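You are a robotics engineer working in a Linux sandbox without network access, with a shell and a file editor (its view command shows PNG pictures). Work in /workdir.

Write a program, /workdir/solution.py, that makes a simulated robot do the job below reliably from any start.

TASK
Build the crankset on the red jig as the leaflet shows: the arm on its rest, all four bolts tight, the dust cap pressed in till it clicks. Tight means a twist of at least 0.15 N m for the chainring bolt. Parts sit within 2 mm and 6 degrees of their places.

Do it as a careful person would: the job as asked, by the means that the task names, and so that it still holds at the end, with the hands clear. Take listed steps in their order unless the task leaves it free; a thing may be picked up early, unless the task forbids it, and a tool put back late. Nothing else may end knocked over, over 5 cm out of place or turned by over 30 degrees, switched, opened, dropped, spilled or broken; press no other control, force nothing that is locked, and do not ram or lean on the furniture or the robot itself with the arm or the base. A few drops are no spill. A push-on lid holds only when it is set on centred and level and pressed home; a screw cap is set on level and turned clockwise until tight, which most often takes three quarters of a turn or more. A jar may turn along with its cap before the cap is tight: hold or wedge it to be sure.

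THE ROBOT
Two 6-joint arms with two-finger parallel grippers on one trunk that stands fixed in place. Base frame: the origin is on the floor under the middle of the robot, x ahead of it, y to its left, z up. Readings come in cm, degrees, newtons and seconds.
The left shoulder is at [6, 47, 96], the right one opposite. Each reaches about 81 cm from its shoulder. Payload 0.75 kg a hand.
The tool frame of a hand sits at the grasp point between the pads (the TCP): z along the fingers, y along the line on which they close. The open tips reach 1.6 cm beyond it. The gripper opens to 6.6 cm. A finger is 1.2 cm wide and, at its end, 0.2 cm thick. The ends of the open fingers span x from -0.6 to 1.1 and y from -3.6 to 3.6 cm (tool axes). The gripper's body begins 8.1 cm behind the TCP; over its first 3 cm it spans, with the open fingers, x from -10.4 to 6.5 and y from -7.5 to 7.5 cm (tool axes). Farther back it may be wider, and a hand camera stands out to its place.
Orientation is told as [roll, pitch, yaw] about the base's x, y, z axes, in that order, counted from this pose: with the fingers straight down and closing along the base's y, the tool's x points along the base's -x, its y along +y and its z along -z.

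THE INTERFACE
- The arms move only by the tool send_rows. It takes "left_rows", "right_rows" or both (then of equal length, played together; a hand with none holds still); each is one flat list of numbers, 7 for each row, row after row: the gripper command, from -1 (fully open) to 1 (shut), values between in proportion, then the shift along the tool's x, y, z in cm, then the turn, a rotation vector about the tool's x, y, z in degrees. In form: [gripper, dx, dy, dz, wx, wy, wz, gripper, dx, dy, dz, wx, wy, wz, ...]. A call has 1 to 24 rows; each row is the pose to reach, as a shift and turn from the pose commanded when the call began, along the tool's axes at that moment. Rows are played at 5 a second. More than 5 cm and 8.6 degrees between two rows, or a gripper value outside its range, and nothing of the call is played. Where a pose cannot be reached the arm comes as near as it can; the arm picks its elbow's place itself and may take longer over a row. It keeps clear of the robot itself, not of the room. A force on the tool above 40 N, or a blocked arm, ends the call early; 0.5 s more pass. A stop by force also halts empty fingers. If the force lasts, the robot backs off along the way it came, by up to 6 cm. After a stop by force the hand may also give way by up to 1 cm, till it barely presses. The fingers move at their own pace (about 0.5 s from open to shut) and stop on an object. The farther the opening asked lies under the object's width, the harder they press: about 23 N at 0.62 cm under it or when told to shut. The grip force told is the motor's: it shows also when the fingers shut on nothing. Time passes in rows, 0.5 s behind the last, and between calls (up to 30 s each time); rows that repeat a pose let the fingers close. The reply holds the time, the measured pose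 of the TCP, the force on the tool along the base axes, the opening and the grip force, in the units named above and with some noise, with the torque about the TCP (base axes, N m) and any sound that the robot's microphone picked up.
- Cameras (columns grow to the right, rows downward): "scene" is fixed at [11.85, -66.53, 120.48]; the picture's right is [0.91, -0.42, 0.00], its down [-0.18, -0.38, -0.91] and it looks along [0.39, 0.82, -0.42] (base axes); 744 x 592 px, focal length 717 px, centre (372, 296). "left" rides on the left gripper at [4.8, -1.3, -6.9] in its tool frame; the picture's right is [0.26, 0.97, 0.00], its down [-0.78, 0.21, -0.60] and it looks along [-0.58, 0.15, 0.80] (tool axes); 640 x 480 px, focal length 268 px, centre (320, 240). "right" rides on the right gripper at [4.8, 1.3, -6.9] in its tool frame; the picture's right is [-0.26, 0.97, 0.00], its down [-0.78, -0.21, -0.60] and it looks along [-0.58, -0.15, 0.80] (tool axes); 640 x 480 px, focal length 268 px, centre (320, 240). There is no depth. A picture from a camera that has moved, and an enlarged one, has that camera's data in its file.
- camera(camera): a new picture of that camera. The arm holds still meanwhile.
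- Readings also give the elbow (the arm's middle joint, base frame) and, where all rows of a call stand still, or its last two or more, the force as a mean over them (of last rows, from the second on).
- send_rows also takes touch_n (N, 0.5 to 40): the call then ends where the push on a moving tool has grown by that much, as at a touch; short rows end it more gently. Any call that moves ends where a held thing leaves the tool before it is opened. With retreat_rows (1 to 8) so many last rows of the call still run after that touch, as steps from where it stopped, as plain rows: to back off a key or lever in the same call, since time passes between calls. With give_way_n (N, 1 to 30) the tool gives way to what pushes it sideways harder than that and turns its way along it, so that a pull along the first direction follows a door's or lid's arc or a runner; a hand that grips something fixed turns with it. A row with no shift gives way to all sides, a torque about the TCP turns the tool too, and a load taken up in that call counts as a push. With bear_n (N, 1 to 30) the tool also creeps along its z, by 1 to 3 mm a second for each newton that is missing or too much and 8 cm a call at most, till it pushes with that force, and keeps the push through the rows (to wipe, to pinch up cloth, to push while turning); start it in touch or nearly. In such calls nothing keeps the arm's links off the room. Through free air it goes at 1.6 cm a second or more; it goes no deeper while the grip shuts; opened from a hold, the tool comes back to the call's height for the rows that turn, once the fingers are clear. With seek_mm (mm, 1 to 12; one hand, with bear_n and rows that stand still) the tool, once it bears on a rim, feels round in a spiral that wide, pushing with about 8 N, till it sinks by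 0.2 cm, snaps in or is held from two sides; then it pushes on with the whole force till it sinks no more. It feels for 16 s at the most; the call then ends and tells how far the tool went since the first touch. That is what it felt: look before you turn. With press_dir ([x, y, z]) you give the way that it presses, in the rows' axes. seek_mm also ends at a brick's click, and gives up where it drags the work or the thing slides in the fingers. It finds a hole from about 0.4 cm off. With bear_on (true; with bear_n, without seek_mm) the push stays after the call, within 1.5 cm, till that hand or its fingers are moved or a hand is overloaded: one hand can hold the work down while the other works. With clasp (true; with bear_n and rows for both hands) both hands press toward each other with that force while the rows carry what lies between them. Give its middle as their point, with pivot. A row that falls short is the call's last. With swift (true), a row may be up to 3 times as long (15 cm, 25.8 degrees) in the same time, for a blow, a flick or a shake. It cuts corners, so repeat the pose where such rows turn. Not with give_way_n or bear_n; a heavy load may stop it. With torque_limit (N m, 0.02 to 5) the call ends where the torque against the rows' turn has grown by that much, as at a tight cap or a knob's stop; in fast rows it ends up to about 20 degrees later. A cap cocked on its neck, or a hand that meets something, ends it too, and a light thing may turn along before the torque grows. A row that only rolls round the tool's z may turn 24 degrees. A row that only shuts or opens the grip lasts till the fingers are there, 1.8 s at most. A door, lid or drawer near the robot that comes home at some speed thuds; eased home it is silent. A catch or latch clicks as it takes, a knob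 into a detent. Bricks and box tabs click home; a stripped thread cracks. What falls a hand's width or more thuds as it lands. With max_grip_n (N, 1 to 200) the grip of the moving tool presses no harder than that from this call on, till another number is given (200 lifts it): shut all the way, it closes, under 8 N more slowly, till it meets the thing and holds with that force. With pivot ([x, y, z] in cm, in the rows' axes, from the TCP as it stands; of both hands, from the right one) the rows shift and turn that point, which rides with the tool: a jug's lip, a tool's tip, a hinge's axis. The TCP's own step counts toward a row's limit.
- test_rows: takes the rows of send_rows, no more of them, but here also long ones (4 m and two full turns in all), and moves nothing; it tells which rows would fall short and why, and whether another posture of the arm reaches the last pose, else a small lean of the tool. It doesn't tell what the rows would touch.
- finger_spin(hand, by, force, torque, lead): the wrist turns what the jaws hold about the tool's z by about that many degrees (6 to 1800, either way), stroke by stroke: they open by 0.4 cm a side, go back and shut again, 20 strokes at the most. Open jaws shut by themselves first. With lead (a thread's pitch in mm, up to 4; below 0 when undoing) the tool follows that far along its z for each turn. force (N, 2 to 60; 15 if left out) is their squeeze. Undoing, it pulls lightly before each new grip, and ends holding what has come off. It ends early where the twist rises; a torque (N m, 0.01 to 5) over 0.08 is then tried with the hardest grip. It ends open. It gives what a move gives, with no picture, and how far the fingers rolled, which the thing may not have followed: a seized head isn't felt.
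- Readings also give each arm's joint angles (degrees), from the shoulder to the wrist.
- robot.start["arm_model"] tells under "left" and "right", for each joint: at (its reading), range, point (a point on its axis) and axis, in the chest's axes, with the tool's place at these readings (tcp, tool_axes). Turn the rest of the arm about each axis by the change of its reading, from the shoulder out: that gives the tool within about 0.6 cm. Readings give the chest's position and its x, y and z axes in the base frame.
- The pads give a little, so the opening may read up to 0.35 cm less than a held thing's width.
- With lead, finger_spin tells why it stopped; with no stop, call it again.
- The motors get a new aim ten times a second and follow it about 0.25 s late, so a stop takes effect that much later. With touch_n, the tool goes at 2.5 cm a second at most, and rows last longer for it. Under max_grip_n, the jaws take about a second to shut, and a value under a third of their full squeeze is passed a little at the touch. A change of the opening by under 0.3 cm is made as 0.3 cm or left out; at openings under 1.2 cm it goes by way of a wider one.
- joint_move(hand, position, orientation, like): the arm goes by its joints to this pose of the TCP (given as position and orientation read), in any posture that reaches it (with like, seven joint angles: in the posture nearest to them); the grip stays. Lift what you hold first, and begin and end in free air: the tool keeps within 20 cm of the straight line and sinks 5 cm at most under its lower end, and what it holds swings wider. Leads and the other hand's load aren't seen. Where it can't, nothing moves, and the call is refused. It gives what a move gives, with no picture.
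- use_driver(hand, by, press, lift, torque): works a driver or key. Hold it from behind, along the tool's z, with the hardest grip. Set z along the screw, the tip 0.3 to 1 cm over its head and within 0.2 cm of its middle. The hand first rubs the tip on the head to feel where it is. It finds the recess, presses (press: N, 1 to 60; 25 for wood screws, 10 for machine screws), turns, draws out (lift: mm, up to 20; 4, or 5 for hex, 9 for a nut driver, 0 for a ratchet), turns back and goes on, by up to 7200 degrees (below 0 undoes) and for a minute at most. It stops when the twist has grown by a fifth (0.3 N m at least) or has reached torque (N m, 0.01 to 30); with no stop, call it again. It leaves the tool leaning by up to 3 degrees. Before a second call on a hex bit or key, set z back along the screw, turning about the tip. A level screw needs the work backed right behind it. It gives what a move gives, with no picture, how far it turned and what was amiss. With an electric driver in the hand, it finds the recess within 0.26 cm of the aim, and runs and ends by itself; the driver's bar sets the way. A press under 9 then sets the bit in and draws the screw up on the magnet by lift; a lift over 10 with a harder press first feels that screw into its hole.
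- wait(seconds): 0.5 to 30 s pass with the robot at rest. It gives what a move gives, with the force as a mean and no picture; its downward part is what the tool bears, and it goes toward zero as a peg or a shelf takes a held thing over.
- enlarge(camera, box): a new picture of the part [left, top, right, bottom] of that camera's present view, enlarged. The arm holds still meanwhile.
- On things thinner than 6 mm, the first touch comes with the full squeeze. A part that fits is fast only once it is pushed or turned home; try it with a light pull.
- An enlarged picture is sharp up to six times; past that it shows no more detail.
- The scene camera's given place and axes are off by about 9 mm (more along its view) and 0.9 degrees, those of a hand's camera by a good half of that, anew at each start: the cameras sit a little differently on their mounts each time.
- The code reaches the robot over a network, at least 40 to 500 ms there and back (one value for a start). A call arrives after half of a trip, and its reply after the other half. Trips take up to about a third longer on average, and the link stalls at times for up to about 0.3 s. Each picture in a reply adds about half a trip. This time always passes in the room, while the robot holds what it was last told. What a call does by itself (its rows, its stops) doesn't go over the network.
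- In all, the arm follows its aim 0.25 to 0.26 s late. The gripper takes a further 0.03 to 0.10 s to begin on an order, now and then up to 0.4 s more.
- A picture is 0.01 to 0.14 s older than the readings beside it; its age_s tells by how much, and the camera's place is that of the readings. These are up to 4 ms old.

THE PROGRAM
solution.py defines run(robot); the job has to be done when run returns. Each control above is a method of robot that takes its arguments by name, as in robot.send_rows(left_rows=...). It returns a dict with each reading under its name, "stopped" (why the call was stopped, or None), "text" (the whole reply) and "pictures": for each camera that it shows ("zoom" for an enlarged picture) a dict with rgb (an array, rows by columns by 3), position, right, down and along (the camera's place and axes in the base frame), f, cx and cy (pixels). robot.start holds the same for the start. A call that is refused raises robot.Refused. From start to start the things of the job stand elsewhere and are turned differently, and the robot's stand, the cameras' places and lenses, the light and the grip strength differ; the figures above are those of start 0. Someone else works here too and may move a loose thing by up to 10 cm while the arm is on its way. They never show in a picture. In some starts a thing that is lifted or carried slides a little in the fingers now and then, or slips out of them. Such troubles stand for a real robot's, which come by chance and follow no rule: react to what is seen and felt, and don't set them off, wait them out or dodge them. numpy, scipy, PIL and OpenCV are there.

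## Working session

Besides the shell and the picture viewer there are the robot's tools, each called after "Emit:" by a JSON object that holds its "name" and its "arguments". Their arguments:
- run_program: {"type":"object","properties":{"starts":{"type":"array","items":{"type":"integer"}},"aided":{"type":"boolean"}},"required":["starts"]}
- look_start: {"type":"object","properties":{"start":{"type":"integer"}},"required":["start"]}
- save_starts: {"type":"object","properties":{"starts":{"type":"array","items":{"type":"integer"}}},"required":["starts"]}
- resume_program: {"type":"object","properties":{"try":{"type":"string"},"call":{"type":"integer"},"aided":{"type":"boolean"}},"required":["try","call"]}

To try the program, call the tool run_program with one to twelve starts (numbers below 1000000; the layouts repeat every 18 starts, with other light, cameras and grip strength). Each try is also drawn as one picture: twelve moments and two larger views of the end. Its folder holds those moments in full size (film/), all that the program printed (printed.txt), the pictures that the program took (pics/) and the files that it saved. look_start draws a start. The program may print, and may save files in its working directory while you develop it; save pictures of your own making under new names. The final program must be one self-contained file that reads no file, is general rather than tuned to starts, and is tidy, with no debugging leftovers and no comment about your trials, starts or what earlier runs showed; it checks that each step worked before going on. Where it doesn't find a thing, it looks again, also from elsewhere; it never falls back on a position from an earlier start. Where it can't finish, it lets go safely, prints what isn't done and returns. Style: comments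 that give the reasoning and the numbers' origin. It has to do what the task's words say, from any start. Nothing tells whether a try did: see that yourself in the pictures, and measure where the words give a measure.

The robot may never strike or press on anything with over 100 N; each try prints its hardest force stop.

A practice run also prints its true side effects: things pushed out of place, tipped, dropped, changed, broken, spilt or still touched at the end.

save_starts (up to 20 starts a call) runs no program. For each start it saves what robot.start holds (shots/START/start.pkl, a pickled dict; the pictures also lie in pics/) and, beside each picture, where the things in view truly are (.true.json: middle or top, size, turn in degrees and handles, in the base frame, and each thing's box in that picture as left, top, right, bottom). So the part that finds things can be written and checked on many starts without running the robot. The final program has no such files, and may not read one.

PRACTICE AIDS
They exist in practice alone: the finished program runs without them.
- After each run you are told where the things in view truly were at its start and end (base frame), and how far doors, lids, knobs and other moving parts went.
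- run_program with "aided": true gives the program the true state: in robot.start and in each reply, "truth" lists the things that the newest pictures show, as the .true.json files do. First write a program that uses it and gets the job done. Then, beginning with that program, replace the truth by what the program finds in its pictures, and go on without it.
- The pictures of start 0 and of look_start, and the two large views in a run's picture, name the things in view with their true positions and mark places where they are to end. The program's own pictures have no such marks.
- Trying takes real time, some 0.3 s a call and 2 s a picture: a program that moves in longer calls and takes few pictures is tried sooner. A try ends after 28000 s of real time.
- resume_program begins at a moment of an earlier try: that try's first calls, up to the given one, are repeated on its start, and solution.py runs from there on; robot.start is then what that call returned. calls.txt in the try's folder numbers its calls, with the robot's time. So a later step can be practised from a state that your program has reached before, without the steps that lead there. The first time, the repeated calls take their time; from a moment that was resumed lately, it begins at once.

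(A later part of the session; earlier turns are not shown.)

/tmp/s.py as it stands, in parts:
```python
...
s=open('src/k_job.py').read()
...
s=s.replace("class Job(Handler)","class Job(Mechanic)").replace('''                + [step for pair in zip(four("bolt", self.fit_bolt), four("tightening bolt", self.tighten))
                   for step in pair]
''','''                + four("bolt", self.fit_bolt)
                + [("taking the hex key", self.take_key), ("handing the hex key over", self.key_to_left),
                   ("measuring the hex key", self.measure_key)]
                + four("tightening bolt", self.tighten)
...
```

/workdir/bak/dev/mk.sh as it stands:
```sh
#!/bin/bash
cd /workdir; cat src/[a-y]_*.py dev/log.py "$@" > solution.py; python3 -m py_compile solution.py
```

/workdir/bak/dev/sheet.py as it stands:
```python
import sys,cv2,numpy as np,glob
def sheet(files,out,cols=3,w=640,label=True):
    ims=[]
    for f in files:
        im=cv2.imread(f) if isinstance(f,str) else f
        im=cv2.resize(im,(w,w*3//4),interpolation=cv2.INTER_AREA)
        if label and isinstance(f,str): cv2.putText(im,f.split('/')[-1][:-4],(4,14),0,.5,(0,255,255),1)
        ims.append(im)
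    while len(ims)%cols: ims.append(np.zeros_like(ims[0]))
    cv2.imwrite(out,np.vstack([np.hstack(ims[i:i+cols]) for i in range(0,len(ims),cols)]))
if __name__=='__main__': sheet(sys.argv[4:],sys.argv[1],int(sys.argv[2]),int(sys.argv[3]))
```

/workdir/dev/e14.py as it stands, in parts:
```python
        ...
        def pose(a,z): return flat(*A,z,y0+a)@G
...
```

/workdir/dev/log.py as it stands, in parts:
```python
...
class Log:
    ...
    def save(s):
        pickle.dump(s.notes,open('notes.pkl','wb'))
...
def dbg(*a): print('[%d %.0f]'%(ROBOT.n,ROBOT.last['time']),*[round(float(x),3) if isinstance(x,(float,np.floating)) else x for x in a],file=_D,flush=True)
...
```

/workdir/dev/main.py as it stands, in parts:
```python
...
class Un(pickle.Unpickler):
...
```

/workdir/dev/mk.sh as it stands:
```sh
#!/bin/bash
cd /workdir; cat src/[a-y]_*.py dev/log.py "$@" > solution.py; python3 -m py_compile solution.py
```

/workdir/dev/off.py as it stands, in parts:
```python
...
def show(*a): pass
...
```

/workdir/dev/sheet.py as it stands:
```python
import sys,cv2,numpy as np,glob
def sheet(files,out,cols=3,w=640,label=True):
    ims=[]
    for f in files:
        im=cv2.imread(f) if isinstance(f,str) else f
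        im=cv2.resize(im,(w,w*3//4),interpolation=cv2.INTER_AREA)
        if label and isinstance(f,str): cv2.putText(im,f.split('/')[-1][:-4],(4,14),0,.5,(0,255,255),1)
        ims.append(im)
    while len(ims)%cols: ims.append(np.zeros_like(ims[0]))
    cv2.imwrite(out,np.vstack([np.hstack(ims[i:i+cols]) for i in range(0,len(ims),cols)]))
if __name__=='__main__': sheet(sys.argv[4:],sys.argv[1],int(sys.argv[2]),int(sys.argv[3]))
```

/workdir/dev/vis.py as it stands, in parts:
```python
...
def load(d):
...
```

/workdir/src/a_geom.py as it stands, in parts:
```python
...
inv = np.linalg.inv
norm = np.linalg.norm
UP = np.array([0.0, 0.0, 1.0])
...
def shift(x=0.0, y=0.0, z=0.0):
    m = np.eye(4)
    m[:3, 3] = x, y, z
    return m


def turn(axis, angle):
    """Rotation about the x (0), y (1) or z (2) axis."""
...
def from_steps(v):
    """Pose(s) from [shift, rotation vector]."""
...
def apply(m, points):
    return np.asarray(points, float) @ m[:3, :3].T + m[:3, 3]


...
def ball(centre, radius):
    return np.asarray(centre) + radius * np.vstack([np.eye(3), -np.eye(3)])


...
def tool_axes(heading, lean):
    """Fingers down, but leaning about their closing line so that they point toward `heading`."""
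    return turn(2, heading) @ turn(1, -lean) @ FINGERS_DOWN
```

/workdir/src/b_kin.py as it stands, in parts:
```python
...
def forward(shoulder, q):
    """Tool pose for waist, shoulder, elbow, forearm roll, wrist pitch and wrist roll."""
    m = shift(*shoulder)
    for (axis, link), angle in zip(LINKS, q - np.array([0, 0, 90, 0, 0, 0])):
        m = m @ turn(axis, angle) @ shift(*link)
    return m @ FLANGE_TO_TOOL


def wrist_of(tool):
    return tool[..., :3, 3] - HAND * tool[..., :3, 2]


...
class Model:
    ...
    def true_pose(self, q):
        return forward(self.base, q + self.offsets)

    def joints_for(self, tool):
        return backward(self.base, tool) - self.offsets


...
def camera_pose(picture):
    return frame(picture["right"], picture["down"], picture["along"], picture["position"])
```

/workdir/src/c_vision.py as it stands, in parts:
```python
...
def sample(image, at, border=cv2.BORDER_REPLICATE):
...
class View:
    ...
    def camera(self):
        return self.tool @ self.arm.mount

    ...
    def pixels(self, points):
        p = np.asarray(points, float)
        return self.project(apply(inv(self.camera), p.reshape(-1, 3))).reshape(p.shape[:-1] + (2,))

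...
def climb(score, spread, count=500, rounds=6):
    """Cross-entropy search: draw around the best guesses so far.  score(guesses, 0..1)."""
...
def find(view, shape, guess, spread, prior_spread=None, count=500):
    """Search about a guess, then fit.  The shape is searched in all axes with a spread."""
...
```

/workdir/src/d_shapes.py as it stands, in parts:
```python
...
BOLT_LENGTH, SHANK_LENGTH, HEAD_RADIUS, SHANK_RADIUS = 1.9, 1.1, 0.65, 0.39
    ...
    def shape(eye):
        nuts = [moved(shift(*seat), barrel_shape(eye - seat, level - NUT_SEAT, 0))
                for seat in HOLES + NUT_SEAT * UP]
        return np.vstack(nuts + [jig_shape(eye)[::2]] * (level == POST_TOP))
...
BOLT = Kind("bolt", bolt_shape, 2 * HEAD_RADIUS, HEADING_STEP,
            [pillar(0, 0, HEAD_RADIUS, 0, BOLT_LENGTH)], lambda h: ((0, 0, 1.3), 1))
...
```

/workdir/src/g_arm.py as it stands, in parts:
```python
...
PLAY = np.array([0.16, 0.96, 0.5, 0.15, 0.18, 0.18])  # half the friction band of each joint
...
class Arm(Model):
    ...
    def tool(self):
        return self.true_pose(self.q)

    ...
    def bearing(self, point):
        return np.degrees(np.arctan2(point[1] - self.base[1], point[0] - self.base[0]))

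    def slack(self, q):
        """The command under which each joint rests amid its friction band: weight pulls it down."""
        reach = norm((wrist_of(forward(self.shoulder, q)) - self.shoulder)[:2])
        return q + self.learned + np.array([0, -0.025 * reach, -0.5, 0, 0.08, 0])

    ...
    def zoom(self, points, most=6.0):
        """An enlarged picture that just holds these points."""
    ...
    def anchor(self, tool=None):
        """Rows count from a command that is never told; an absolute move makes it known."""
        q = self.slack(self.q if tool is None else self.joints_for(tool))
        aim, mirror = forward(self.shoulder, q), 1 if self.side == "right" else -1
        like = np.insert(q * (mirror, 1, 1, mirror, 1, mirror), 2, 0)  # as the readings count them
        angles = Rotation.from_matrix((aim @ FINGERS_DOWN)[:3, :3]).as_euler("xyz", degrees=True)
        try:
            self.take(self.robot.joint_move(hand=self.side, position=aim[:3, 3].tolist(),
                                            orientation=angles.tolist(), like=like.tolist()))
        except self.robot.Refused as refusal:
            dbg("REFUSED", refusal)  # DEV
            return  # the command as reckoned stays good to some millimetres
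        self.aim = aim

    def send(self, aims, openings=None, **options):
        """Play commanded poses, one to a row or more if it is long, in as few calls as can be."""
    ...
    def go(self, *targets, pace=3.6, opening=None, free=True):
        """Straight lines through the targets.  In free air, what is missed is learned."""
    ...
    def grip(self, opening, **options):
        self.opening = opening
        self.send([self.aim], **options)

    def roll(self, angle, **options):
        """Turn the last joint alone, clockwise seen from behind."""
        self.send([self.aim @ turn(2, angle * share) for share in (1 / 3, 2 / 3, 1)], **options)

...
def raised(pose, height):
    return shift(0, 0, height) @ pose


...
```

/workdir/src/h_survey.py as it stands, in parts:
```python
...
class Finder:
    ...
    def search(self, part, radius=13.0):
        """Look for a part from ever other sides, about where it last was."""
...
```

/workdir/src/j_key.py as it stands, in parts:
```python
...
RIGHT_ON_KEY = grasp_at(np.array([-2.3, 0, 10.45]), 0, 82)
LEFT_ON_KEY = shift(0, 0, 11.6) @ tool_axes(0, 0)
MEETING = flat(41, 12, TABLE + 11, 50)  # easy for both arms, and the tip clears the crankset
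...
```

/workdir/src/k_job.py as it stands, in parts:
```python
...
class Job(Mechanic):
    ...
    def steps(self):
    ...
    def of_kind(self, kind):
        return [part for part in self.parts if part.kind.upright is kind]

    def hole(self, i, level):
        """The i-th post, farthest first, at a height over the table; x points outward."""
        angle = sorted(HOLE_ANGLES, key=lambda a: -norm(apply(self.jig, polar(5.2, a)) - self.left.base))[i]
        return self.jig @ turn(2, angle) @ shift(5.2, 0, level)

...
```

View /tmp/a.png

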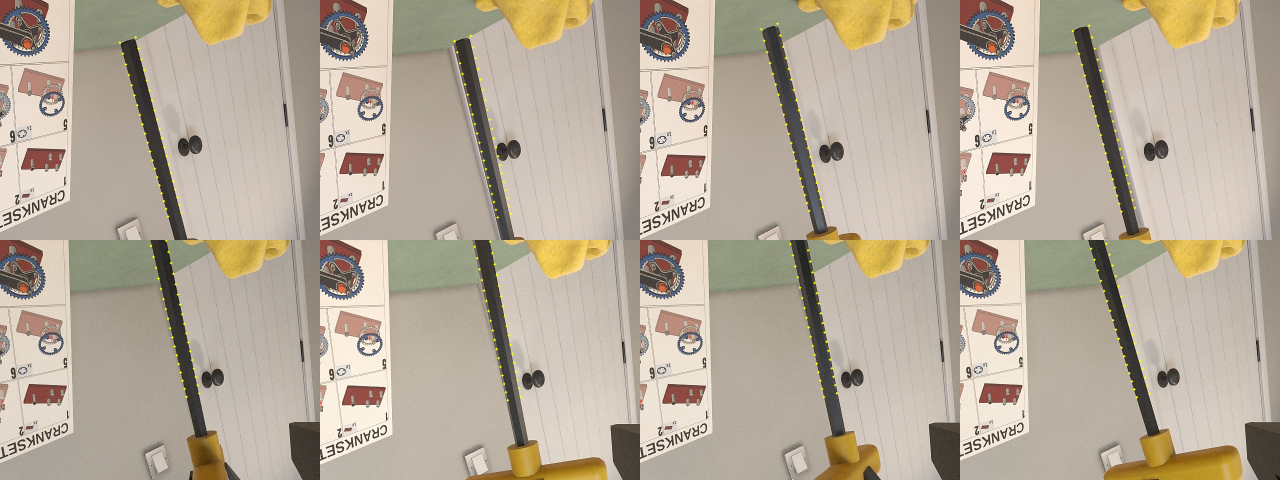

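```bash
cd /workdir; cat > dev/e18.py <<'E'
RESUME='/workdir/runs/024_start29/ck20_423.pkl'
def find_shaft(view, guess):
    side = np.cross(guess[:3, 3] - view.camera[:3, 3], guess[:3, 2])
    side /= norm(side)
    light = np.minimum(view.image.max(2), 0.55)
    up = np.linspace(0.5, 7, 40)
    def shade(steps, aside):
        across = steps[:, :1] + (steps[:, 1:2] - steps[:, :1]) * up / 7 + aside
        return sample(light, view.pixels(guess[:3, 3] + across[..., None] * side + up[:, None] * guess[:3, 2])).mean(1)
    def score(steps, stage):
        return sum(shade(steps, way * (0.325 + band)) - shade(steps, way * (0.325 - band))
                    for way in (1, -1) for band in np.linspace(0.02, 0.14, 4)) / 8
    best = climb(score, (0.6, 0.6), 300, 7)
    return best, side, score(best[None], 1)[0]
def measure(H):
    left,right=H.arms
    right.go(raised(MEETING @ RIGHT_ON_KEY @ shift(z=-8),-1), opening=6.6)
    left.go(raised(MEETING @ LEFT_ON_KEY, 6.5)); rows=[];sw=[]
    for a in (-100,-10,80,170):
        left.roll(a-left.q[5]); guess=left.tool@left.held
        view = right.zoom(apply(guess, np.vstack([ball((0, 0, z), 1.5) for z in (0, 7)])))
        b,side,c=find_shaft(view,guess); show('shaft',view,(shaft_shape,shift(*(side*b[0]))@guess)); dbg('shaft',b,c,left.q); rows.append([*(side@guess[:3,:2]),1]); sw.append(b)
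    x,res=np.linalg.lstsq(np.array(rows),np.array(sw),rcond=None)[:2]; dbg('key',x.T.ravel(),res**.5)
    tip,top=x[:2].T; slant=np.degrees((top-tip)/7)
    left.held = left.held @ from_steps([*tip, 0, -slant[1], slant[0], 0])
    right.go(MEETING @ RIGHT_ON_KEY @ shift(z=-12), raised(H.key_grasp, 10))
SC=None
def scene(name,p):
    global SC
    if SC is None: SC=ROBOT.camera(camera='scene')['pictures']['scene']
    c=apply(inv(camera_pose(SC)),p); u=np.array([SC['cx'],SC['cy']])+SC['f']*c[:2]/c[2]
    r=ROBOT.enlarge(camera='scene',box=[int(x) for x in(u[0]-62,u[1]-55,u[0]+62,u[1]+44)])
    cv2.imwrite('s%04d_%s.jpg'%(ROBOT.n,name),np.ascontiguousarray(r['pictures']['zoom']['rgb'][...,::-1]))
    out=[]
    for n in('chainring bolt','t-handle hex key'):
        t=min([t for t in r.get('truth') or () if t['name']==n],key=lambda t:norm(np.array(t['centre'])-p),default=None)
        if t: out.append((t['centre'],t['yaw'],t['tilt']))
    dbg('    TRUTH',name,out)
J=[1,3,4]
class Wr:
    def __init__(s,arm,head):
        s.arm=arm; s.P=np.array(head); s.t=arm.held[:3,3].copy(); s.q0=arm.q.copy(); s.R=turn(2,arm.bearing(head))[:3,:3]; s.trim=np.zeros(3)
        s.S=np.array([(apply(arm.true_pose(s.q0+.01*np.eye(6)[j]),s.t)-apply(arm.tool,s.t))/.01 for j in J]).T
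    def c(s,off,roll,way):
        q=s.q0.copy(); q[5]=roll
        q[J]+=np.linalg.solve(s.S,s.P+s.R@(np.array(off)+s.trim)-apply(s.arm.true_pose(q),s.t))
        return forward(s.arm.shoulder,s.arm.slack(q)+way*PLAY[1]*np.eye(6)[1])
    def at(s): return s.R.T@(apply(s.arm.tool,s.t)-s.P)
    def play(s,name,rows,**o):
        stop=''
        try: s.arm.send([s.c(*r) for r in rows],**o)
        except Mishap as e: stop=str(e)[20:90]
        a=s.arm; dbg('  ',name,(10*s.at()).round(1),'roll %.1f lag %.2f'%(a.q[5],rows[-1][1]-a.q[5]),'F',s.R.T@a.reply['left_contact_force'],'Tz',a.reply['left_ft_torque'][2],'w',a.width,stop,a.reply.get('heard') or '')
        return stop
A,B=-160,147
def bolt(H,i,lean,last=False):
    L=H.left; part=min(H.of_kind(BOLT),key=lambda p:norm(p.pose[:3,3]-H.hole(i,5)[:3,3])); head=apply(part.pose,(0,0,BOLT_LENGTH))
    def hand(off,roll):
        T=shift(*(head+turn(2,L.bearing(head))[:3,:3]@off))@tool_axes(L.bearing(head),lean)@shift(0,0,-11.6); q=L.joints_for(T); q[5]=roll; T2=L.true_pose(q)
        return shift(*(T[:3,3]+11.6*T[:3,2]-apply(T2,L.held[:3,3])))@T2
    T=hand(np.array([-1.,0,1.6]),-90); T=shift(*(T[:3,1]*2.6))@T
    L.go(raised(L.tool,max(0,T[2,3]+1.5-L.tool[2,3])),raised(T,1.5),T); L.lens=L.lens
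    v=L.zoom(ball(head,1.2)); f=find(v,head_shape,part.pose,(.15,.15,.05,.1,.1,.01)); show('head',v,(head_shape,f.pose)); dbg('head',i,f.share,f.pose[:3,3]-part.pose[:3,3],norm(wrist_of(hand(np.zeros(3),0))-L.base))
    head=apply(f.pose,(0,0,BOLT_LENGTH))
    L.go(hand(np.array([.3,0,1.4]),A),hand(np.array([.3,0,.8]),A),pace=2.5)
    W=Wr(L,head); W.play('hover',[((.3,0,.8),A,-1),((.3,0,.6),A,1)]); W.trim[:2]+=(.3,0)-W.at()[:2]
    top=0; floor=None; inside=[]
    for stroke in range(9):
        for n,side in enumerate((0,0,.12,-.12,.24,-.24,0,.12,-.12)):
            for k in range(3):
                W.play('land',[((.3,side,top+.5),A,-1),((.3,side,top+.25),A,1),((.3,side,top),A,1),((.3,side,top-.25),A,1),((.3,side,top-.25),A,1),((.3,side,top-.1),A,0)])
                z=W.at()[2]
                if floor is not None or z>top-.12: break
                top=z
            if floor is None: top=z if n==0 else max(top,z)
            W.trim[1]+=.5*(side-W.at()[1])
            if stroke==0 and n==0: scene('landed',head)
            W.play('sweep',[((x,side,top-.1),A,0) for x in(.1,-.1,-.3,-.3)])
            W.play('press',[((-.2,side,top-.3),A,1),((-.1,side,top-.6),A,1),((-.1,side,top-.6),A,1),((0,side,top-.5),A,0)]); roll=A
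            if W.at()[2]>top-.25:
                W.play('wiggle',[((-.15,side,top-.6),A+a,1) for a in(10,20,30,40,50,60,60)]+[((0,side,top-.5),A+60,0)],swift=True); roll=A+60
            if W.at()[2]<top-.25: break
            scene('miss',head)
            W.play('up',[((0,side,top+.2),roll,-1),((.3,side,top+.6),roll,-1),((.3,side,top+.6),A,-1)],swift=True)
        else: dbg('FAILED'); return
        dbg(' STROKE',stroke,'try',n,'roll',roll); z=W.at()[2]; inside=inside[-3:]+[L.tool]; here=W.at()
        if stroke==0: scene('in',head)
        stop=''
        for a,b in((roll,-5),(-5,B)):
            rs=np.linspace(a,b,int((b-a)/(24 if stroke<6 else 8))+2)[1:]
            stop=W.play('turn',[((*here[:2],z-.2-.125*(r-roll)/360),r,.5) for r in rs],swift=True,torque_limit=.15); inside.append(L.tool)
            if stop: break
        if stop or stroke in(0,1): scene('turned',head)
        if stop:
            L.aim=forward(L.shoulder,L.slack(L.q)); r=L.q[5]; here=W.at()
            for k in range(8):
                W.play('tight',[((*here[:2],here[2]-.2),r+2*k+2,0)]*3)
                if k in(3,7) : scene('tight',head)
                if abs(L.reply['left_ft_torque'][2])>.42: break
            scene('tight',head)
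            W.play('unwind',[((*here[:2],here[2]),r-4,0)]*2); scene('unwound',head)
            if last:
                L.grip(2.3); scene('loose',head); ROBOT.wait(seconds=2); scene('loose',head+7*UP); L.grip(0); W.play('regrip',[((*here[:2],here[2]),r-4,0)]*2)
            W.play('out',[((*here[:2],here[2]+d),r-4,-1) for d in(.2,.5,1.2)]); scene('out',head); L.anchor(raised(L.tool,1)); return
        # tip and head from the poses with the key inside
        M=np.vstack([np.c_[T[:2,:2],-np.eye(2)] for T in inside]); y=np.concatenate([-T[:2,3]-T[:2,2]*W.t[2] for T in inside]); x,res=np.linalg.lstsq(M,y,rcond=None)[:2]
        dbg('  solve dt',10*(x[:2]-W.t[:2]),'dP',10*W.R[:2,:2].T@(x[2:]-W.P[:2]),'res',10*res**.5,'t',x[:2]); W.t[:2]=x[:2]; W.P[:2]=x[2:]; L.held[:3,3]=W.t
        floor=W.at()[2]; top=floor+.38; here=W.at()
        W.play('lift',[((*here[:2],floor+d),B,-1) for d in(.2,.5,.9)])
        W.play('back',[((.3,0,floor+.9),r,-1) for r in np.linspace(B,A,14)[1:]],swift=True); W.trim[:2]+=.4*((.3,0)-W.at()[:2])
        if norm(L.q[[0,2]]-W.q0[[0,2]])>.15: W.q0[[0,2]]=L.q[[0,2]]
def run(robot):
    robot=Log(robot)
    try:
        H,first=Un(open(RESUME,'rb')).load(); measure(H)
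        for i,lean in((3,4),(2,3),(1,5),(0,4)): dbg('=== BOLT',i,lean); bolt(H,i,lean,i==0); robot.save()
    except Mishap as e: dbg('MISHAP',e)
    except Exception: print(traceback.format_exc()[-900:])
    finally: robot.save()
E
dev/mk.sh dev/main.py dev/e18.py
```

```text
(no output)
```

Emit:
{"name": "resume_program", "arguments": {"try": "024_start29", "call": 423, "aided": true}}

```text
start 29: the program ran to its end; ended at 1394 s after 326 calls; force stops 0; side effects: none; picture: runs/025_start29/film.png
truly, at the start (base frame, cm): small chainring middle [44.3, 38.4, 77.0], turned -102.0 degrees; large chainring middle [48.1, 56.4, 77.0], turned -102.0 degrees; crank middle [47.1, -17.8, 77.8], turned -90.0 degrees; sleeve nut middle [28.3, -31.6, 74.8], turned -172.0 degrees; chainring spacer middle [38.9, -19.5, 76.9], turned -90.0 degrees; sleeve nut middle [30.0, -22.4, 74.8], turned -34.0 degrees; chainring spacer middle [38.9, -23.5, 76.9], turned -90.0 degrees; sleeve nut middle [55.6, -17.7, 74.8], turned -116.0 degrees; chainring spacer middle [38.9, -27.5, 76.9], turned -90.0 degrees; sleeve nut middle [43.0, -39.0, 74.8], turned 99.0 degrees; chainring spacer middle [38.9, -31.5, 76.9], turned -90.0 degrees; dust cap middle [30.1, -0.8, 74.6], turned 109.0 degrees; chainring bolt middle [34.7, -7.5, 76.9], turned -90.0 degrees; chainring bolt middle [34.7, -11.5, 76.9], turned -90.0 degrees; chainring bolt middle [38.9, -7.5, 76.9], turned -90.0 degrees; chainring bolt middle [38.9, -11.5, 76.9], turned -90.0 degrees
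truly, at the end (base frame, cm): small chainring middle [48.0, 16.4, 78.4], turned -90.0 degrees; large chainring middle [48.0, 16.4, 79.1], turned -90.0 degrees; crank middle [48.1, 9.6, 80.6], turned -90.0 degrees; chainring spacer middle [51.7, 12.7, 78.8], turned -39.0 degrees; chainring spacer middle [51.7, 20.1, 78.8], turned -54.0 degrees; sleeve nut middle [44.3, 12.7, 78.8], turned -91.0 degrees; chainring spacer middle [44.3, 12.7, 78.8], turned -15.0 degrees; dust cap middle [30.1, -0.8, 74.6], turned 109.0 degrees; chainring bolt middle [51.7, 12.7, 80.3], turned -35.0 degrees; chainring bolt middle [44.3, 12.7, 80.3], turned 61.0 degrees; chainring bolt middle [51.7, 20.1, 80.3], turned -76.0 degrees; chainring bolt middle [44.3, 20.1, 80.1], turned -89.0 degrees; t-handle hex key middle [45.4, 17.2, 80.2], turned 135.0 degrees; crank jig middle [48.0, 10.0, 77.2], turned -90.0 degrees; crank board middle [42.5, -21.5, 77.1], turned -90.0 degrees; blue lead middle [57.6, -37.6, 74.3]
```

```bash
cd /workdir; wc -l runs/025_start29/dbg.txt; head -70 runs/025_start29/dbg.txt | cut -c1-190
```

```text
362 runs/025_start29/dbg.txt
[4 777] shaft [0.55 0.5 ] 0.196 [ -44.62   29.11   53.94   -0.61   98.06 -100.2 ]
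[6 779] shaft [0.   0.07] 0.102 [-44.62  29.29  53.74  -0.63  98.18 -10.31]
[8 782] shaft [0.32 0.34] 0.175 [-44.65  29.37  53.74  -0.71  97.98  79.86]
[10 784] shaft [0.63 0.71] 0.1 [-44.63  29.44  53.72  -0.74  98.13 169.97]
[10 784] key [-0.33 -0.07  0.38 -0.33 -0.03  0.4 ] [0.12 0.03]
[11 789] === BOLT 3 4
[14 800] head 3 0.765 [ 0.03 -0.04  0.09] 48.196
[16 805]    hover [ 4.2 -0.8  8.2] roll -160.0 lag -0.01 F [-7.56 -1.18  4.9 ] Tz 0.0 w 1.68  
[17 807]    land [ 7.8 -0.4  8.4] roll -159.8 lag -0.22 F [ 6.19 -0.36  9.4 ] Tz 0.0 w 1.68  
[19 807]     TRUTH landed [([44.5, 20.0, 80.3], -54.0, 4)]
[20 810]    sweep [1.6 0.1 7.4] roll -159.8 lag -0.15 F [12.18 -0.61 -1.2 ] Tz 0.06 w 1.68  
[21 811]    press [2.1 0.1 7.3] roll -159.8 lag -0.18 F [0.88 0.84 3.9 ] Tz 0.01 w 1.68  
[22 814]    wiggle [ 0.1 -1.8  3.5] roll -100.0 lag -0.02 F [ 5.03 -0.79  0.3 ] Tz 0.0 w 1.68  
[22 814]  STROKE 0 try 0 roll -100
[23 814]     TRUTH in [([44.4, 20.1, 80.3], -83.0, 1)]
[24 816]    turn [-0.5 -1.4  3.1] roll -5.6 lag 0.57 F [-1.12  0.57  3.7 ] Tz 0.03 w 1.68  
[25 818]    turn [ 0.5 -1.8  2.8] roll 146.4 lag 0.61 F [-3.3  -0.32 -0.5 ] Tz 0.04 w 1.7  
[26 818]     TRUTH turned [([44.4, 20.1, 80.2], 30.0, 1)]
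[26 818]   solve dt [-0.34 -0.21] dP [ 0.1  -1.62] res [0.41] t [ 0.45 -0.09]
[27 820]    lift [ 1.   0.2 12.9] roll 146.8 lag 0.25 F [ 9.29  0.07 -4.5 ] Tz 0.04 w 1.7  
[28 823]    back [ 4.2  2.3 16.1] roll -159.5 lag -0.46 F [ 2.27  0.22 -4.5 ] Tz -0.02 w 1.7  
[29 825]    land [3.1 1.  7.2] roll -160.0 lag -0.02 F [2.54 0.53 2.3 ] Tz 0.0 w 1.7  
[30 826]    sweep [-0.3  1.   6.9] roll -160.0 lag 0.00 F [ 1.39  0.1  -0.2 ] Tz 0.03 w 1.7  
[31 828]    press [0.  1.1 6.7] roll -159.9 lag -0.11 F [-2.6  -0.81  3.  ] Tz -0.01 w 1.7  
[32 830]    wiggle [0.7 0.4 6.4] roll -100.1 lag 0.11 F [1.73 1.19 5.4 ] Tz 0.04 w 1.7  
[33 830]     TRUTH miss [([44.4, 20.0, 80.2], -21.0, 2)]
[34 832]    up [ 5.   1.5 16.3] roll -159.9 lag -0.05 F [ 9.15  0.46 -2.8 ] Tz -0.01 w 1.7  
[35 834]    land [ 2.5 -0.4  7.1] roll -160.1 lag 0.14 F [7.26 0.37 0.2 ] Tz 0.0 w 1.7  
[36 836]    sweep [ 0.3 -0.2  6.8] roll -160.2 lag 0.15 F [ 7.87  0.19 -0.9 ] Tz 0.03 w 1.7  
[37 838]    press [ 0.6 -0.2  6.6] roll -160.2 lag 0.15 F [-3.9 -0.5  4.1] Tz -0.02 w 1.7  
[38 840]    wiggle [ 0.8 -1.3  6.4] roll -99.8 lag -0.18 F [-5.64 -1.68  2.1 ] Tz 0.01 w 1.68  
[39 840]     TRUTH miss [([44.4, 20.0, 80.2], -55.0, 1)]
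[40 842]    up [ 4.   0.5 15. ] roll -159.5 lag -0.47 F [ 5.64 -0.62 -5.2 ] Tz -0.01 w 1.68  
[41 844]    land [3.2 0.6 6.8] roll -159.7 lag -0.28 F [7.07 0.12 1.  ] Tz 0.01 w 1.68  
[42 846]    sweep [-0.2  0.8  6.8] roll -159.7 lag -0.27 F [ 7.33 -0.79 -1.1 ] Tz 0.03 w 1.68  
[43 847]    press [0.3 0.7 6.6] roll -159.7 lag -0.27 F [-4.46 -0.39  1.7 ] Tz 0.01 w 1.68  
[44 850]    wiggle [0.6 0.2 6.6] roll -99.9 lag -0.07 F [ 8.41 -0.05  7.7 ] Tz 0.02 w 1.68  
[45 850]     TRUTH miss [([44.4, 20.0, 80.2], -111.0, 1)]
[46 852]    up [ 4.1  2.5 16.1] roll -159.8 lag -0.24 F [13.64  0.27 -1.6 ] Tz -0.03 w 1.68  
[47 854]    land [ 2.1 -0.4  6.6] roll -159.9 lag -0.10 F [ 1.81 -0.34  0.5 ] Tz 0.02 w 1.68  
[48 856]    sweep [-0.8 -0.6  6.7] roll -159.9 lag -0.09 F [ 3.08 -0.07 -1.1 ] Tz 0.02 w 1.68  
[49 857]    press [-0.6 -0.9  6.6] roll -159.9 lag -0.15 F [-4.42  0.97  3.7 ] Tz 0.03 w 1.68  
[50 859]    wiggle [-0.3 -0.7  6.5] roll -100.3 lag 0.26 F [1.55 0.58 6.7 ] Tz 0.04 w 1.68  
[51 859]     TRUTH miss [([44.4, 20.0, 80.2], -166.0, 1)]
[52 862]    up [ 4.8  0.3 15.6] roll -159.7 lag -0.30 F [10.7   0.67 -3.6 ] Tz -0.02 w 1.68  
[53 864]    land [3.4 2.7 6.4] roll -159.8 lag -0.22 F [6.91 0.01 2.3 ] Tz 0.0 w 1.68  
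[54 865]    sweep [0.7 3.  6.2] roll -159.8 lag -0.17 F [ 7.78  0.85 -0.6 ] Tz 0.0 w 1.68  
[55 867]    press [1.4 2.9 6. ] roll -159.8 lag -0.19 F [3.71 0.24 4.5 ] Tz -0.01 w 1.68  
[56 869]    wiggle [1.3 0.9 6.1] roll -100.0 lag -0.03 F [ 1.06 -0.12  4.6 ] Tz 0.02 w 1.68  
[57 869]     TRUTH miss [([44.4, 20.0, 80.1], 136.0, 1)]
[58 872]    up [ 4.1  2.1 15.6] roll -159.6 lag -0.44 F [14.34  0.14 -1.3 ] Tz -0.06 w 1.68  
[59 873]    land [ 2.  -2.6  6.2] roll -160.1 lag 0.05 F [2.94 0.32 0.5 ] Tz 0.04 w 1.68  
[60 875]    sweep [-1.3 -2.6  6.1] roll -160.0 lag 0.05 F [ 0.25 -0.19 -1.1 ] Tz 0.0 w 1.68  
[61 877]    press [ 0.9 -2.6  5.9] roll -160.0 lag -0.03 F [ 1.67 -0.31  4.9 ] Tz -0.01 w 1.68  
[62 879]    wiggle [-1.  -3.4  5.9] roll -100.3 lag 0.27 F [1.44 0.38 5.1 ] Tz 0.0 w 1.7  
[63 879]     TRUTH miss [([44.4, 20.0, 80.1], 81.0, 1)]
[64 881]    up [ 3.5 -1.6 14. ] roll -159.5 lag -0.49 F [ 9.55 -0.48 -4.  ] Tz -0.05 w 1.7  
[65 883]    land [1.7 0.3 5.8] roll -160.0 lag -0.02 F [4.19 0.08 0.8 ] Tz -0.01 w 1.7  
[66 885]    sweep [0.5 0.5 5.9] roll -160.0 lag 0.03 F [12.57 -0.47  0.9 ] Tz 0.01 w 1.7  
[67 886]    press [0.6 0.4 5.8] roll -159.9 lag -0.07 F [ 2.05 -0.17  4.9 ] Tz 0.02 w 1.7  
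[68 889]    wiggle [ 0.1 -1.   5.8] roll -100.2 lag 0.19 F [ 8.46 -0.14  6.7 ] Tz 0.04 w 1.7  
[69 889]     TRUTH miss [([44.4, 20.0, 80.1], 23.0, 1)]
[70 891]    up [ 4.1  1.1 15.7] roll -159.5 lag -0.46 F [13.16  1.15 -0.7 ] Tz 0.01 w 1.7  
[71 893]    land [1.5 1.3 5.6] roll -160.0 lag -0.05 F [ 0.07 -0.8   0.  ] Tz 0.04 w 1.7  
[72 894]    sweep [-3.   1.2  5.6] roll -159.9 lag -0.07 F [-0.65  0.77 -2.2 ] Tz 0.01 w 1.7  
[73 896]    press [-0.9  0.4  5.7] roll -159.9 lag -0.09 F [-0.27 -0.31  5.  ] Tz -0.01 w 1.7  
[74 898]    wiggle [-1.2  0.4  5.4] roll -100.1 lag 0.10 F [-1.6  -0.85  4.5 ] Tz -0.01 w 1.7  
[75 898]     TRUTH miss [([44.4, 20.1, 80.1], -35.0, 0)]
[76 900]    up [ 3.   1.9 14.3] roll -159.7 lag -0.32 F [11.1  -0.27 -2.7 ] Tz 0.0 w 1.7  
[77 903]    land [ 3.  -0.7  5.6] roll -159.8 lag -0.24 F [ 3.15  0.71 -0.2 ] Tz 0.0 w 1.7  
```

```bash
cd /workdir; grep -E "===|head|STROKE|FAILED|solve|tight|turn|unwind|out|MISH| in " runs/025_start29/dbg.txt | cut -c1-170 | tail -n +9 | head -60; ls -la --time-style=full-iso runs/025_start29 | awk '{print $7,$9}' | sort | sed -n '2,4p;$p'
```

```text
[82 910] FAILED
[82 910] === BOLT 2 3
[84 914] head 2 0.684 [ 0.02 -0.04  0.05] 52.979
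[114 964]  STROKE 0 try 4 roll -160
[115 964]     TRUTH in [([44.4, 12.7, 80.3], 116.0, 1)]
[116 966]    turn [-4.3  6.3  1.3] roll -4.9 lag -0.06 F [0.8 0.3 1.8] Tz -0.02 w 1.68  
[117 968]    turn [-4.6 10.4  0.2] roll 146.7 lag 0.34 F [-12.32   1.17  -1.6 ] Tz 0.07 w 1.68  
[118 968]     TRUTH turned [([44.3, 12.7, 80.3], 116.0, 1)]
[118 968]   solve dt [-1.29  0.24] dP [-4.5   6.51] res [4.68] t [ 0.32 -0.07]
[123 979]  STROKE 1 try 0 roll -160
[124 981]    turn [-5.6  0.4 -3.5] roll -5.3 lag 0.25 F [-3.3   0.43  0.9 ] Tz -0.03 w 1.68  
[125 984]    turn [-3.9  1.5 -3.8] roll 146.6 lag 0.39 F [-6.33 -0.36 -0.7 ] Tz -0.04 w 1.68  
[126 984]     TRUTH turned [([44.3, 12.7, 80.3], 117.0, 0)]
[126 984]   solve dt [-0.67  0.12] dP [-2.19  0.26] res [7.09] t [ 0.25 -0.06]
[137 1004]  STROKE 2 try 1 roll -160
[138 1006]    turn [-5.3 -0.4 -7.5] roll -5.2 lag 0.22 F [-1.16 -0.35  1.1 ] Tz 0.0 w 1.68  
[139 1008]    turn [-4.2 -0.5 -7.9] roll 146.6 lag 0.42 F [-0.41  0.17  1.2 ] Tz 0.02 w 1.68  
[139 1008]   solve dt [-0.6   0.07] dP [-3.39 -0.07] res [3.27] t [ 0.19 -0.05]
[144 1018]  STROKE 3 try 0 roll -160
[145 1021]    turn [-2.   0.1 -8. ] roll -5.2 lag 0.20 F [0.5  0.04 1.8 ] Tz -0.01 w 1.68  
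[146 1023]    turn [-2.5  2.2 -8.3] roll 146.8 lag 0.15 F [-9.3   0.76  0.9 ] Tz 0.0 w 1.68  
[146 1023]   solve dt [-0.16  0.28] dP [-1.62  0.13] res [2.48] t [ 0.18 -0.02]
[151 1033]  STROKE 4 try 0 roll -160
[152 1035]    turn [-1.5 -0.6 -8.1] roll -5.5 lag 0.46 F [-1.73 -0.45  1.2 ] Tz 0.04 w 1.68  
[153 1037]    turn [-2.6 -0.5 -9.6] roll 146.7 lag 0.34 F [1.31 0.48 1.  ] Tz 0.0 w 1.68  
[153 1037]   solve dt [-0.06  0.35] dP [-1.05 -0.04] res [2.73] t [0.17 0.02]
[158 1047]  STROKE 5 try 0 roll -160
[159 1049]    turn [ -3.6   0.3 -11. ] roll -5.3 lag 0.26 F [-8.15  0.04 -1.5 ] Tz -0.02 w 1.68  
[160 1051]    turn [ -3.1  -0.1 -11.8] roll 80.6 lag 66.42 F [-0.33 -0.69  0.5 ] Tz -0.04 w 0.0 : stopped in row 5 (left hand): the held thing left the tool; the comm 
[161 1051]     TRUTH turned [([44.3, 12.7, 80.3], 61.0, 0)]
[162 1053]    tight [ -3.2   0.1 -11.8] roll 82.3 lag 0.31 F [5.2  0.43 0.7 ] Tz -0.02 w 0.0  
[163 1054]    tight [ -4.2  -0.7 -13. ] roll 84.7 lag -0.14 F [3.57 0.33 1.3 ] Tz -0.01 w 0.0  
[164 1055]    tight [ -4.6  -0.1 -13. ] roll 86.5 lag 0.11 F [-3.66  0.38 -0.7 ] Tz 0.08 w 0.0  
[165 1057]    tight [ -4.4  -0.5 -13. ] roll 88.5 lag 0.11 F [-3.52  0.38 -0.7 ] Tz 0.0 w 0.0  
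[166 1057]     TRUTH tight [([44.3, 12.7, 80.3], 61.0, 0)]
[167 1058]    tight [ -4.9  -1.8 -12.8] roll 90.4 lag 0.22 F [-4.77  0.74 -1.1 ] Tz 0.05 w 0.0  
[168 1060]    tight [ -5.   -2.1 -12.7] roll 92.3 lag 0.31 F [-8.55 -0.71 -2.1 ] Tz -0.02 w 0.0  
[169 1061]    tight [ -4.3  -1.4 -12.7] roll 94.4 lag 0.16 F [8.39 0.44 2.2 ] Tz 0.0 w 0.0  
[170 1062]    tight [ -4.3  -1.8 -12.8] roll 96.2 lag 0.36 F [-2.29 -0.27  0.1 ] Tz -0.04 w 0.0  
[171 1062]     TRUTH tight [([44.3, 12.7, 80.3], 61.0, 0)]
[172 1062]     TRUTH tight [([44.3, 12.7, 80.3], 61.0, 0)]
[173 1065]    unwind [ -6.   -1.5 -12.7] roll 76.9 lag -0.34 F [-2.25  0.29  0.  ] Tz -0.03 w 0.0  
[175 1067]    out [-6.  -1.6 -4. ] roll 76.6 lag -0.02 F [ 3.11 -0.06 -5.4 ] Tz 0.0 w 0.0  
[176 1067]     TRUTH out [([44.3, 12.7, 80.3], 61.0, 0)]
[177 1068] === BOLT 1 5
[180 1076] head 1 0.622 [ 0.   -0.03  0.07] 53.229
[188 1091]  STROKE 0 try 0 roll -160
[189 1091]     TRUTH in [([51.7, 20.1, 80.3], -76.0, 0)]
[190 1093]    turn [ 0.5 -0.3 -7.6] roll -5.1 lag 0.13 F [ 1.03 -0.79  1.3 ] Tz -0.01 w 0.0  
[191 1095]    turn [ 2.  -0.9 -8.3] roll 146.6 lag 0.39 F [-10.02  -0.23  -0.8 ] Tz 0.02 w 0.0  
[192 1095]     TRUTH turned [([51.7, 20.1, 80.3], -76.0, 0)]
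[192 1095]   solve dt [-0.17 -0.46] dP [ 0.88 -0.45] res [1.03] t [ 0.15 -0.03]
[197 1106]  STROKE 1 try 0 roll -160
[198 1108]    turn [ -1.8   0.9 -10.7] roll -5.3 lag 0.31 F [ 0.94 -0.03  1.7 ] Tz -0.01 w 0.0  
[199 1110]    turn [ -1.8   0.7 -11.8] roll 146.6 lag 0.36 F [-7.53  0.05 -0.4 ] Tz 0.02 w 0.0  
[200 1110]     TRUTH turned [([51.7, 20.1, 80.3], -76.0, 0)]
[200 1110]   solve dt [ 0.01 -0.11] dP [-0.92  0.33] res [2.62] t [ 0.15 -0.04]
[205 1120]  STROKE 2 try 0 roll -160
[206 1122]    turn [ -2.7   0.2 -12.8] roll -5.6 lag 0.61 F [ 4.18 -0.25  2.5 ] Tz -0.02 w 0.0  
[207 1124]    turn [ -2.7   1.1 -13.4] roll 146.4 lag 0.59 F [ 0.63 -0.1   1.1 ] Tz -0.04 w 0.0  
00:00:00.000000000 calls.txt
00:00:00.000000000 film.png
12:10:28.091554802 ..
13:01:20.919666380 .
```

```bash
cd /workdir; python3 - <<'E'
import re
cur=''
for l in open('runs/025_start29/dbg.txt'):
    if '===' in l: print(l.strip())
    m=re.search(r'(land|sweep|press|wiggle) \[(.*?)\]',l)
    if m: cur+=m[1][0]+' '+' '.join('%4.1f'%float(x) for x in m[2].split())+' | '
    m=re.search(r'TRUTH (miss|in) \[\(\[(.*?)\], (.*?), (\d+)',l)
    if m: print(cur,m[1],m[3],m[4]); cur=''
E
```

```text
[11 789] === BOLT 3 4
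l  7.8 -0.4  8.4 | s  1.6  0.1  7.4 | p  2.1  0.1  7.3 | w  0.1 -1.8  3.5 |  in -83.0 1
l  3.1  1.0  7.2 | s -0.3  1.0  6.9 | p  0.0  1.1  6.7 | w  0.7  0.4  6.4 |  miss -21.0 2
l  2.5 -0.4  7.1 | s  0.3 -0.2  6.8 | p  0.6 -0.2  6.6 | w  0.8 -1.3  6.4 |  miss -55.0 1
l  3.2  0.6  6.8 | s -0.2  0.8  6.8 | p  0.3  0.7  6.6 | w  0.6  0.2  6.6 |  miss -111.0 1
l  2.1 -0.4  6.6 | s -0.8 -0.6  6.7 | p -0.6 -0.9  6.6 | w -0.3 -0.7  6.5 |  miss -166.0 1
l  3.4  2.7  6.4 | s  0.7  3.0  6.2 | p  1.4  2.9  6.0 | w  1.3  0.9  6.1 |  miss 136.0 1
l  2.0 -2.6  6.2 | s -1.3 -2.6  6.1 | p  0.9 -2.6  5.9 | w -1.0 -3.4  5.9 |  miss 81.0 1
l  1.7  0.3  5.8 | s  0.5  0.5  5.9 | p  0.6  0.4  5.8 | w  0.1 -1.0  5.8 |  miss 23.0 1
l  1.5  1.3  5.6 | s -3.0  1.2  5.6 | p -0.9  0.4  5.7 | w -1.2  0.4  5.4 |  miss -35.0 0
l  3.0 -0.7  5.6 | s -0.0 -0.9  5.5 | p -0.8 -0.8  5.4 | w -1.5 -1.0  5.1 |  miss -90.0 1
[82 910] === BOLT 2 3
l  4.6 -1.2  8.0 | s -0.8 -0.8  7.8 | p -0.3 -0.5  7.9 | w -0.3 -1.0  7.7 |  miss -103.0 1
l  1.9  2.2  7.9 | s  0.2  2.0  7.7 | p -0.6  2.0  7.9 | w  0.7 -1.0  7.6 |  miss -139.0 1
l  1.6  1.6  7.5 | s -3.3  2.1  7.7 | p -2.1  1.7  7.6 | w -0.2  1.7  7.4 |  miss 168.0 1
l  0.8 -0.1  7.7 | s -2.9 -0.6  7.5 | p -1.4 -1.0  7.6 | w -1.4 -0.1  7.2 |  miss 116.0 1
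l  1.8  3.4  7.2 | s -2.9  3.2  7.3 | p -3.6  3.2  1.8 |  in 116.0 1
l  2.6 -0.0  7.1 | s -2.3 -0.3  7.1 | p -2.5  0.0 -2.9 | l  3.3 -0.0  7.0 | s  1.6  0.4  7.0 | p  2.4  0.6  6.9 | w  4.3  0.8  6.2 |  miss 59.0 1
[177 1068] === BOLT 1 5
l  1.0 -0.1 -0.7 | s -4.7 -0.3 -0.2 | p -3.9 -0.2 -7.2 | l  1.2 -0.9 -7.0 | s -3.7 -0.2 -6.7 | p -1.4  0.1 -7.9 | l  1.0  0.8 -7.0 | s -3.0 -0.5 -7.2 | p -1.0 -0.3 -7.8 | l  1.8 -0.9 -5.4 | s -2.7 -0.8 -5.4 | p -2.2 -0.2 -11.0 | l  3.9 -0.8 -2.6 | l  4.1 -0.9 -3.9 | l  3.6 -0.6 -5.2 | s -2.0 -0.7 -5.3 | p  0.3 -0.5 -8.3 |  in -76.0 0
[251 1230] === BOLT 0 4
l  4.0  0.3 -3.2 | s -1.4  0.3 -3.6 | p -1.9  0.3 -10.8 | l  2.8  0.5 -8.0 | s -3.8  0.5 -8.1 | p -2.3  0.5 -12.8 | l  1.2  0.1 -12.2 | s -4.6  0.3 -12.3 | p -2.8  0.0 -14.2 | l  1.2 -0.5 -11.2 | s -2.8 -0.5 -11.1 | p -2.5 -0.3 -13.7 | l  0.7 -0.1 -12.0 | s -4.9 -0.1 -10.9 | p -2.0 -0.2 -15.4 | l  0.6  0.5 -12.1 | s -2.8  0.8 -12.1 | p -1.6  0.2 -13.8 | l  0.9  0.1 -10.6 | s -4.6 -0.0 -9.5 | p -2.1 -0.2 -14.1 | l  0.9  0.1 -11.7 | s -2.9 -0.0 -10.3 | p -2.8  0.2 -15.9 | l  2.5 -0.1 -2.2 | l  3.0  0.5 -1.7 | s -1.1 -0.1 -2.5 | p -0.6 -0.3 -7.2 |  in -35.0 0
```

```bash
cd /workdir/runs/025_start29; rm -f /tmp/a.png; python3 ../../dev/sheet.py /tmp/a.png 4 400 v0014_head.jpg s0019* s0023* s0026* s0033* s0039* s0045* s0069* v0084_head.jpg s0115* s0118* s0161*
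```

```text
(no output)
```

View /tmp/a.png

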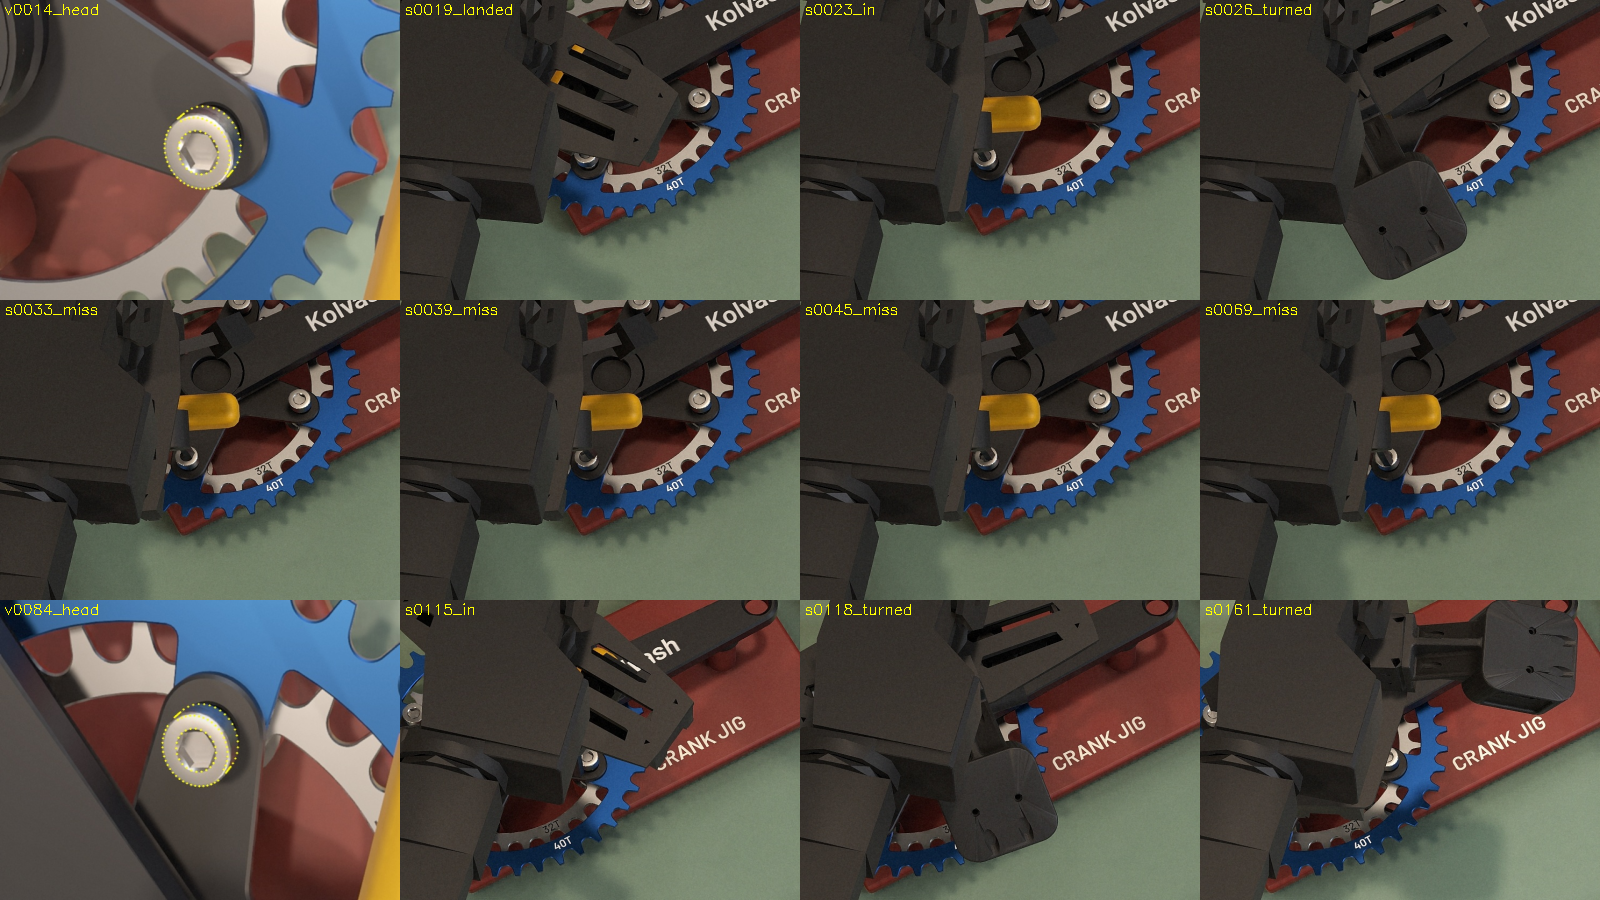

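```bash
cd /workdir/runs/025_start29; rm -f /tmp/a.png; python3 - <<'E'
import cv2,glob,numpy as np
fs=sorted(glob.glob('s00*.jpg')); fs=[f for f in fs if 'turned' not in f][:12]; ims=[]
for f in fs:
    im=cv2.imread(f); h,w=im.shape[:2]; c=im[int(h*.40):int(h*.62),int(w*.39):int(w*.55)]; c=(255*(c/255.)**.55).astype('u1'); c=cv2.resize(c,(260,270),interpolation=cv2.INTER_CUBIC); cv2.putText(c,f[1:-4],(3,14),0,.5,(0,255,255)); ims.append(c)
while len(ims)<12: ims.append(0*ims[0])
cv2.imwrite('/tmp/a.png',np.vstack([np.hstack(ims[:6]),np.hstack(ims[6:])]))
import pickle
f=open('log.pk','rb')
while 1:
    n,k,r=pickle.load(f)
    if 'scene' in r['pictures'] and n=='camera': p=r['pictures']['scene']; print({a:p[a] for a in p if a!='rgb'}); break
import json
for k in range(0,36,1):
    j=json.load(open(f'/workdir/shots/{k}/pics/000_scene.json')); print(k,np.round(j['position']),end='; ')
E
```

```text
{'position': array([ 10.28,  21.88, 188.18]), 'right': array([-0.5085, -0.8611,  0.    ]), 'down': array([-0.8262,  0.4878, -0.2819]), 'along': array([ 0.2428, -0.1434, -0.9594]), 'f': 606.0, 'cx': 372.0, 'cy': 296.0, 'age_s': 0.104}
0 [ 12. -67. 120.]; 1 [-11.  10. 217.]; 2 [-23. -44. 110.]; 3 [  4. -69. 116.]; 4 [ -5. -87. 112.]; 5 [ 29. -83. 116.]; 6 [ 17.  20. 192.]; 7 [-23. -31. 157.]; 8 [  -2. -112.  115.]; 9 [  2. -83. 109.]; 10 [ 26. -88. 112.]; 11 [ 11.  30. 187.]; 12 [  12. -100.  115.]; 13 [  7.  18. 186.]; 14 [ 17. -81. 111.]; 15 [ 26.  18. 190.]; 16 [-12.  30. 218.]; 17 [ 17. -78. 115.]; 18 [-12. -24. 157.]; 19 [ 17. -79. 117.]; 20 [-10. -28. 154.]; 21 [ 21. -73. 124.]; 22 [ 29. -96. 119.]; 23 [ 23. -83. 111.]; 24 [ 14. -96. 121.]; 25 [ -1. -30. 173.]; 26 [ 33. -87. 114.]; 27 [-23. -47. 149.]; 28 [  7. -83. 107.]; 29 [ 10.  22. 188.]; 30 [  17. -100.  121.]; 31 [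  3.   9. 221.]; 32 [ 33. -83. 119.]; 33 [-30. -38. 114.]; 34 [ 17.   2. 192.]; 35 [ 41. -80. 127.]; 
```

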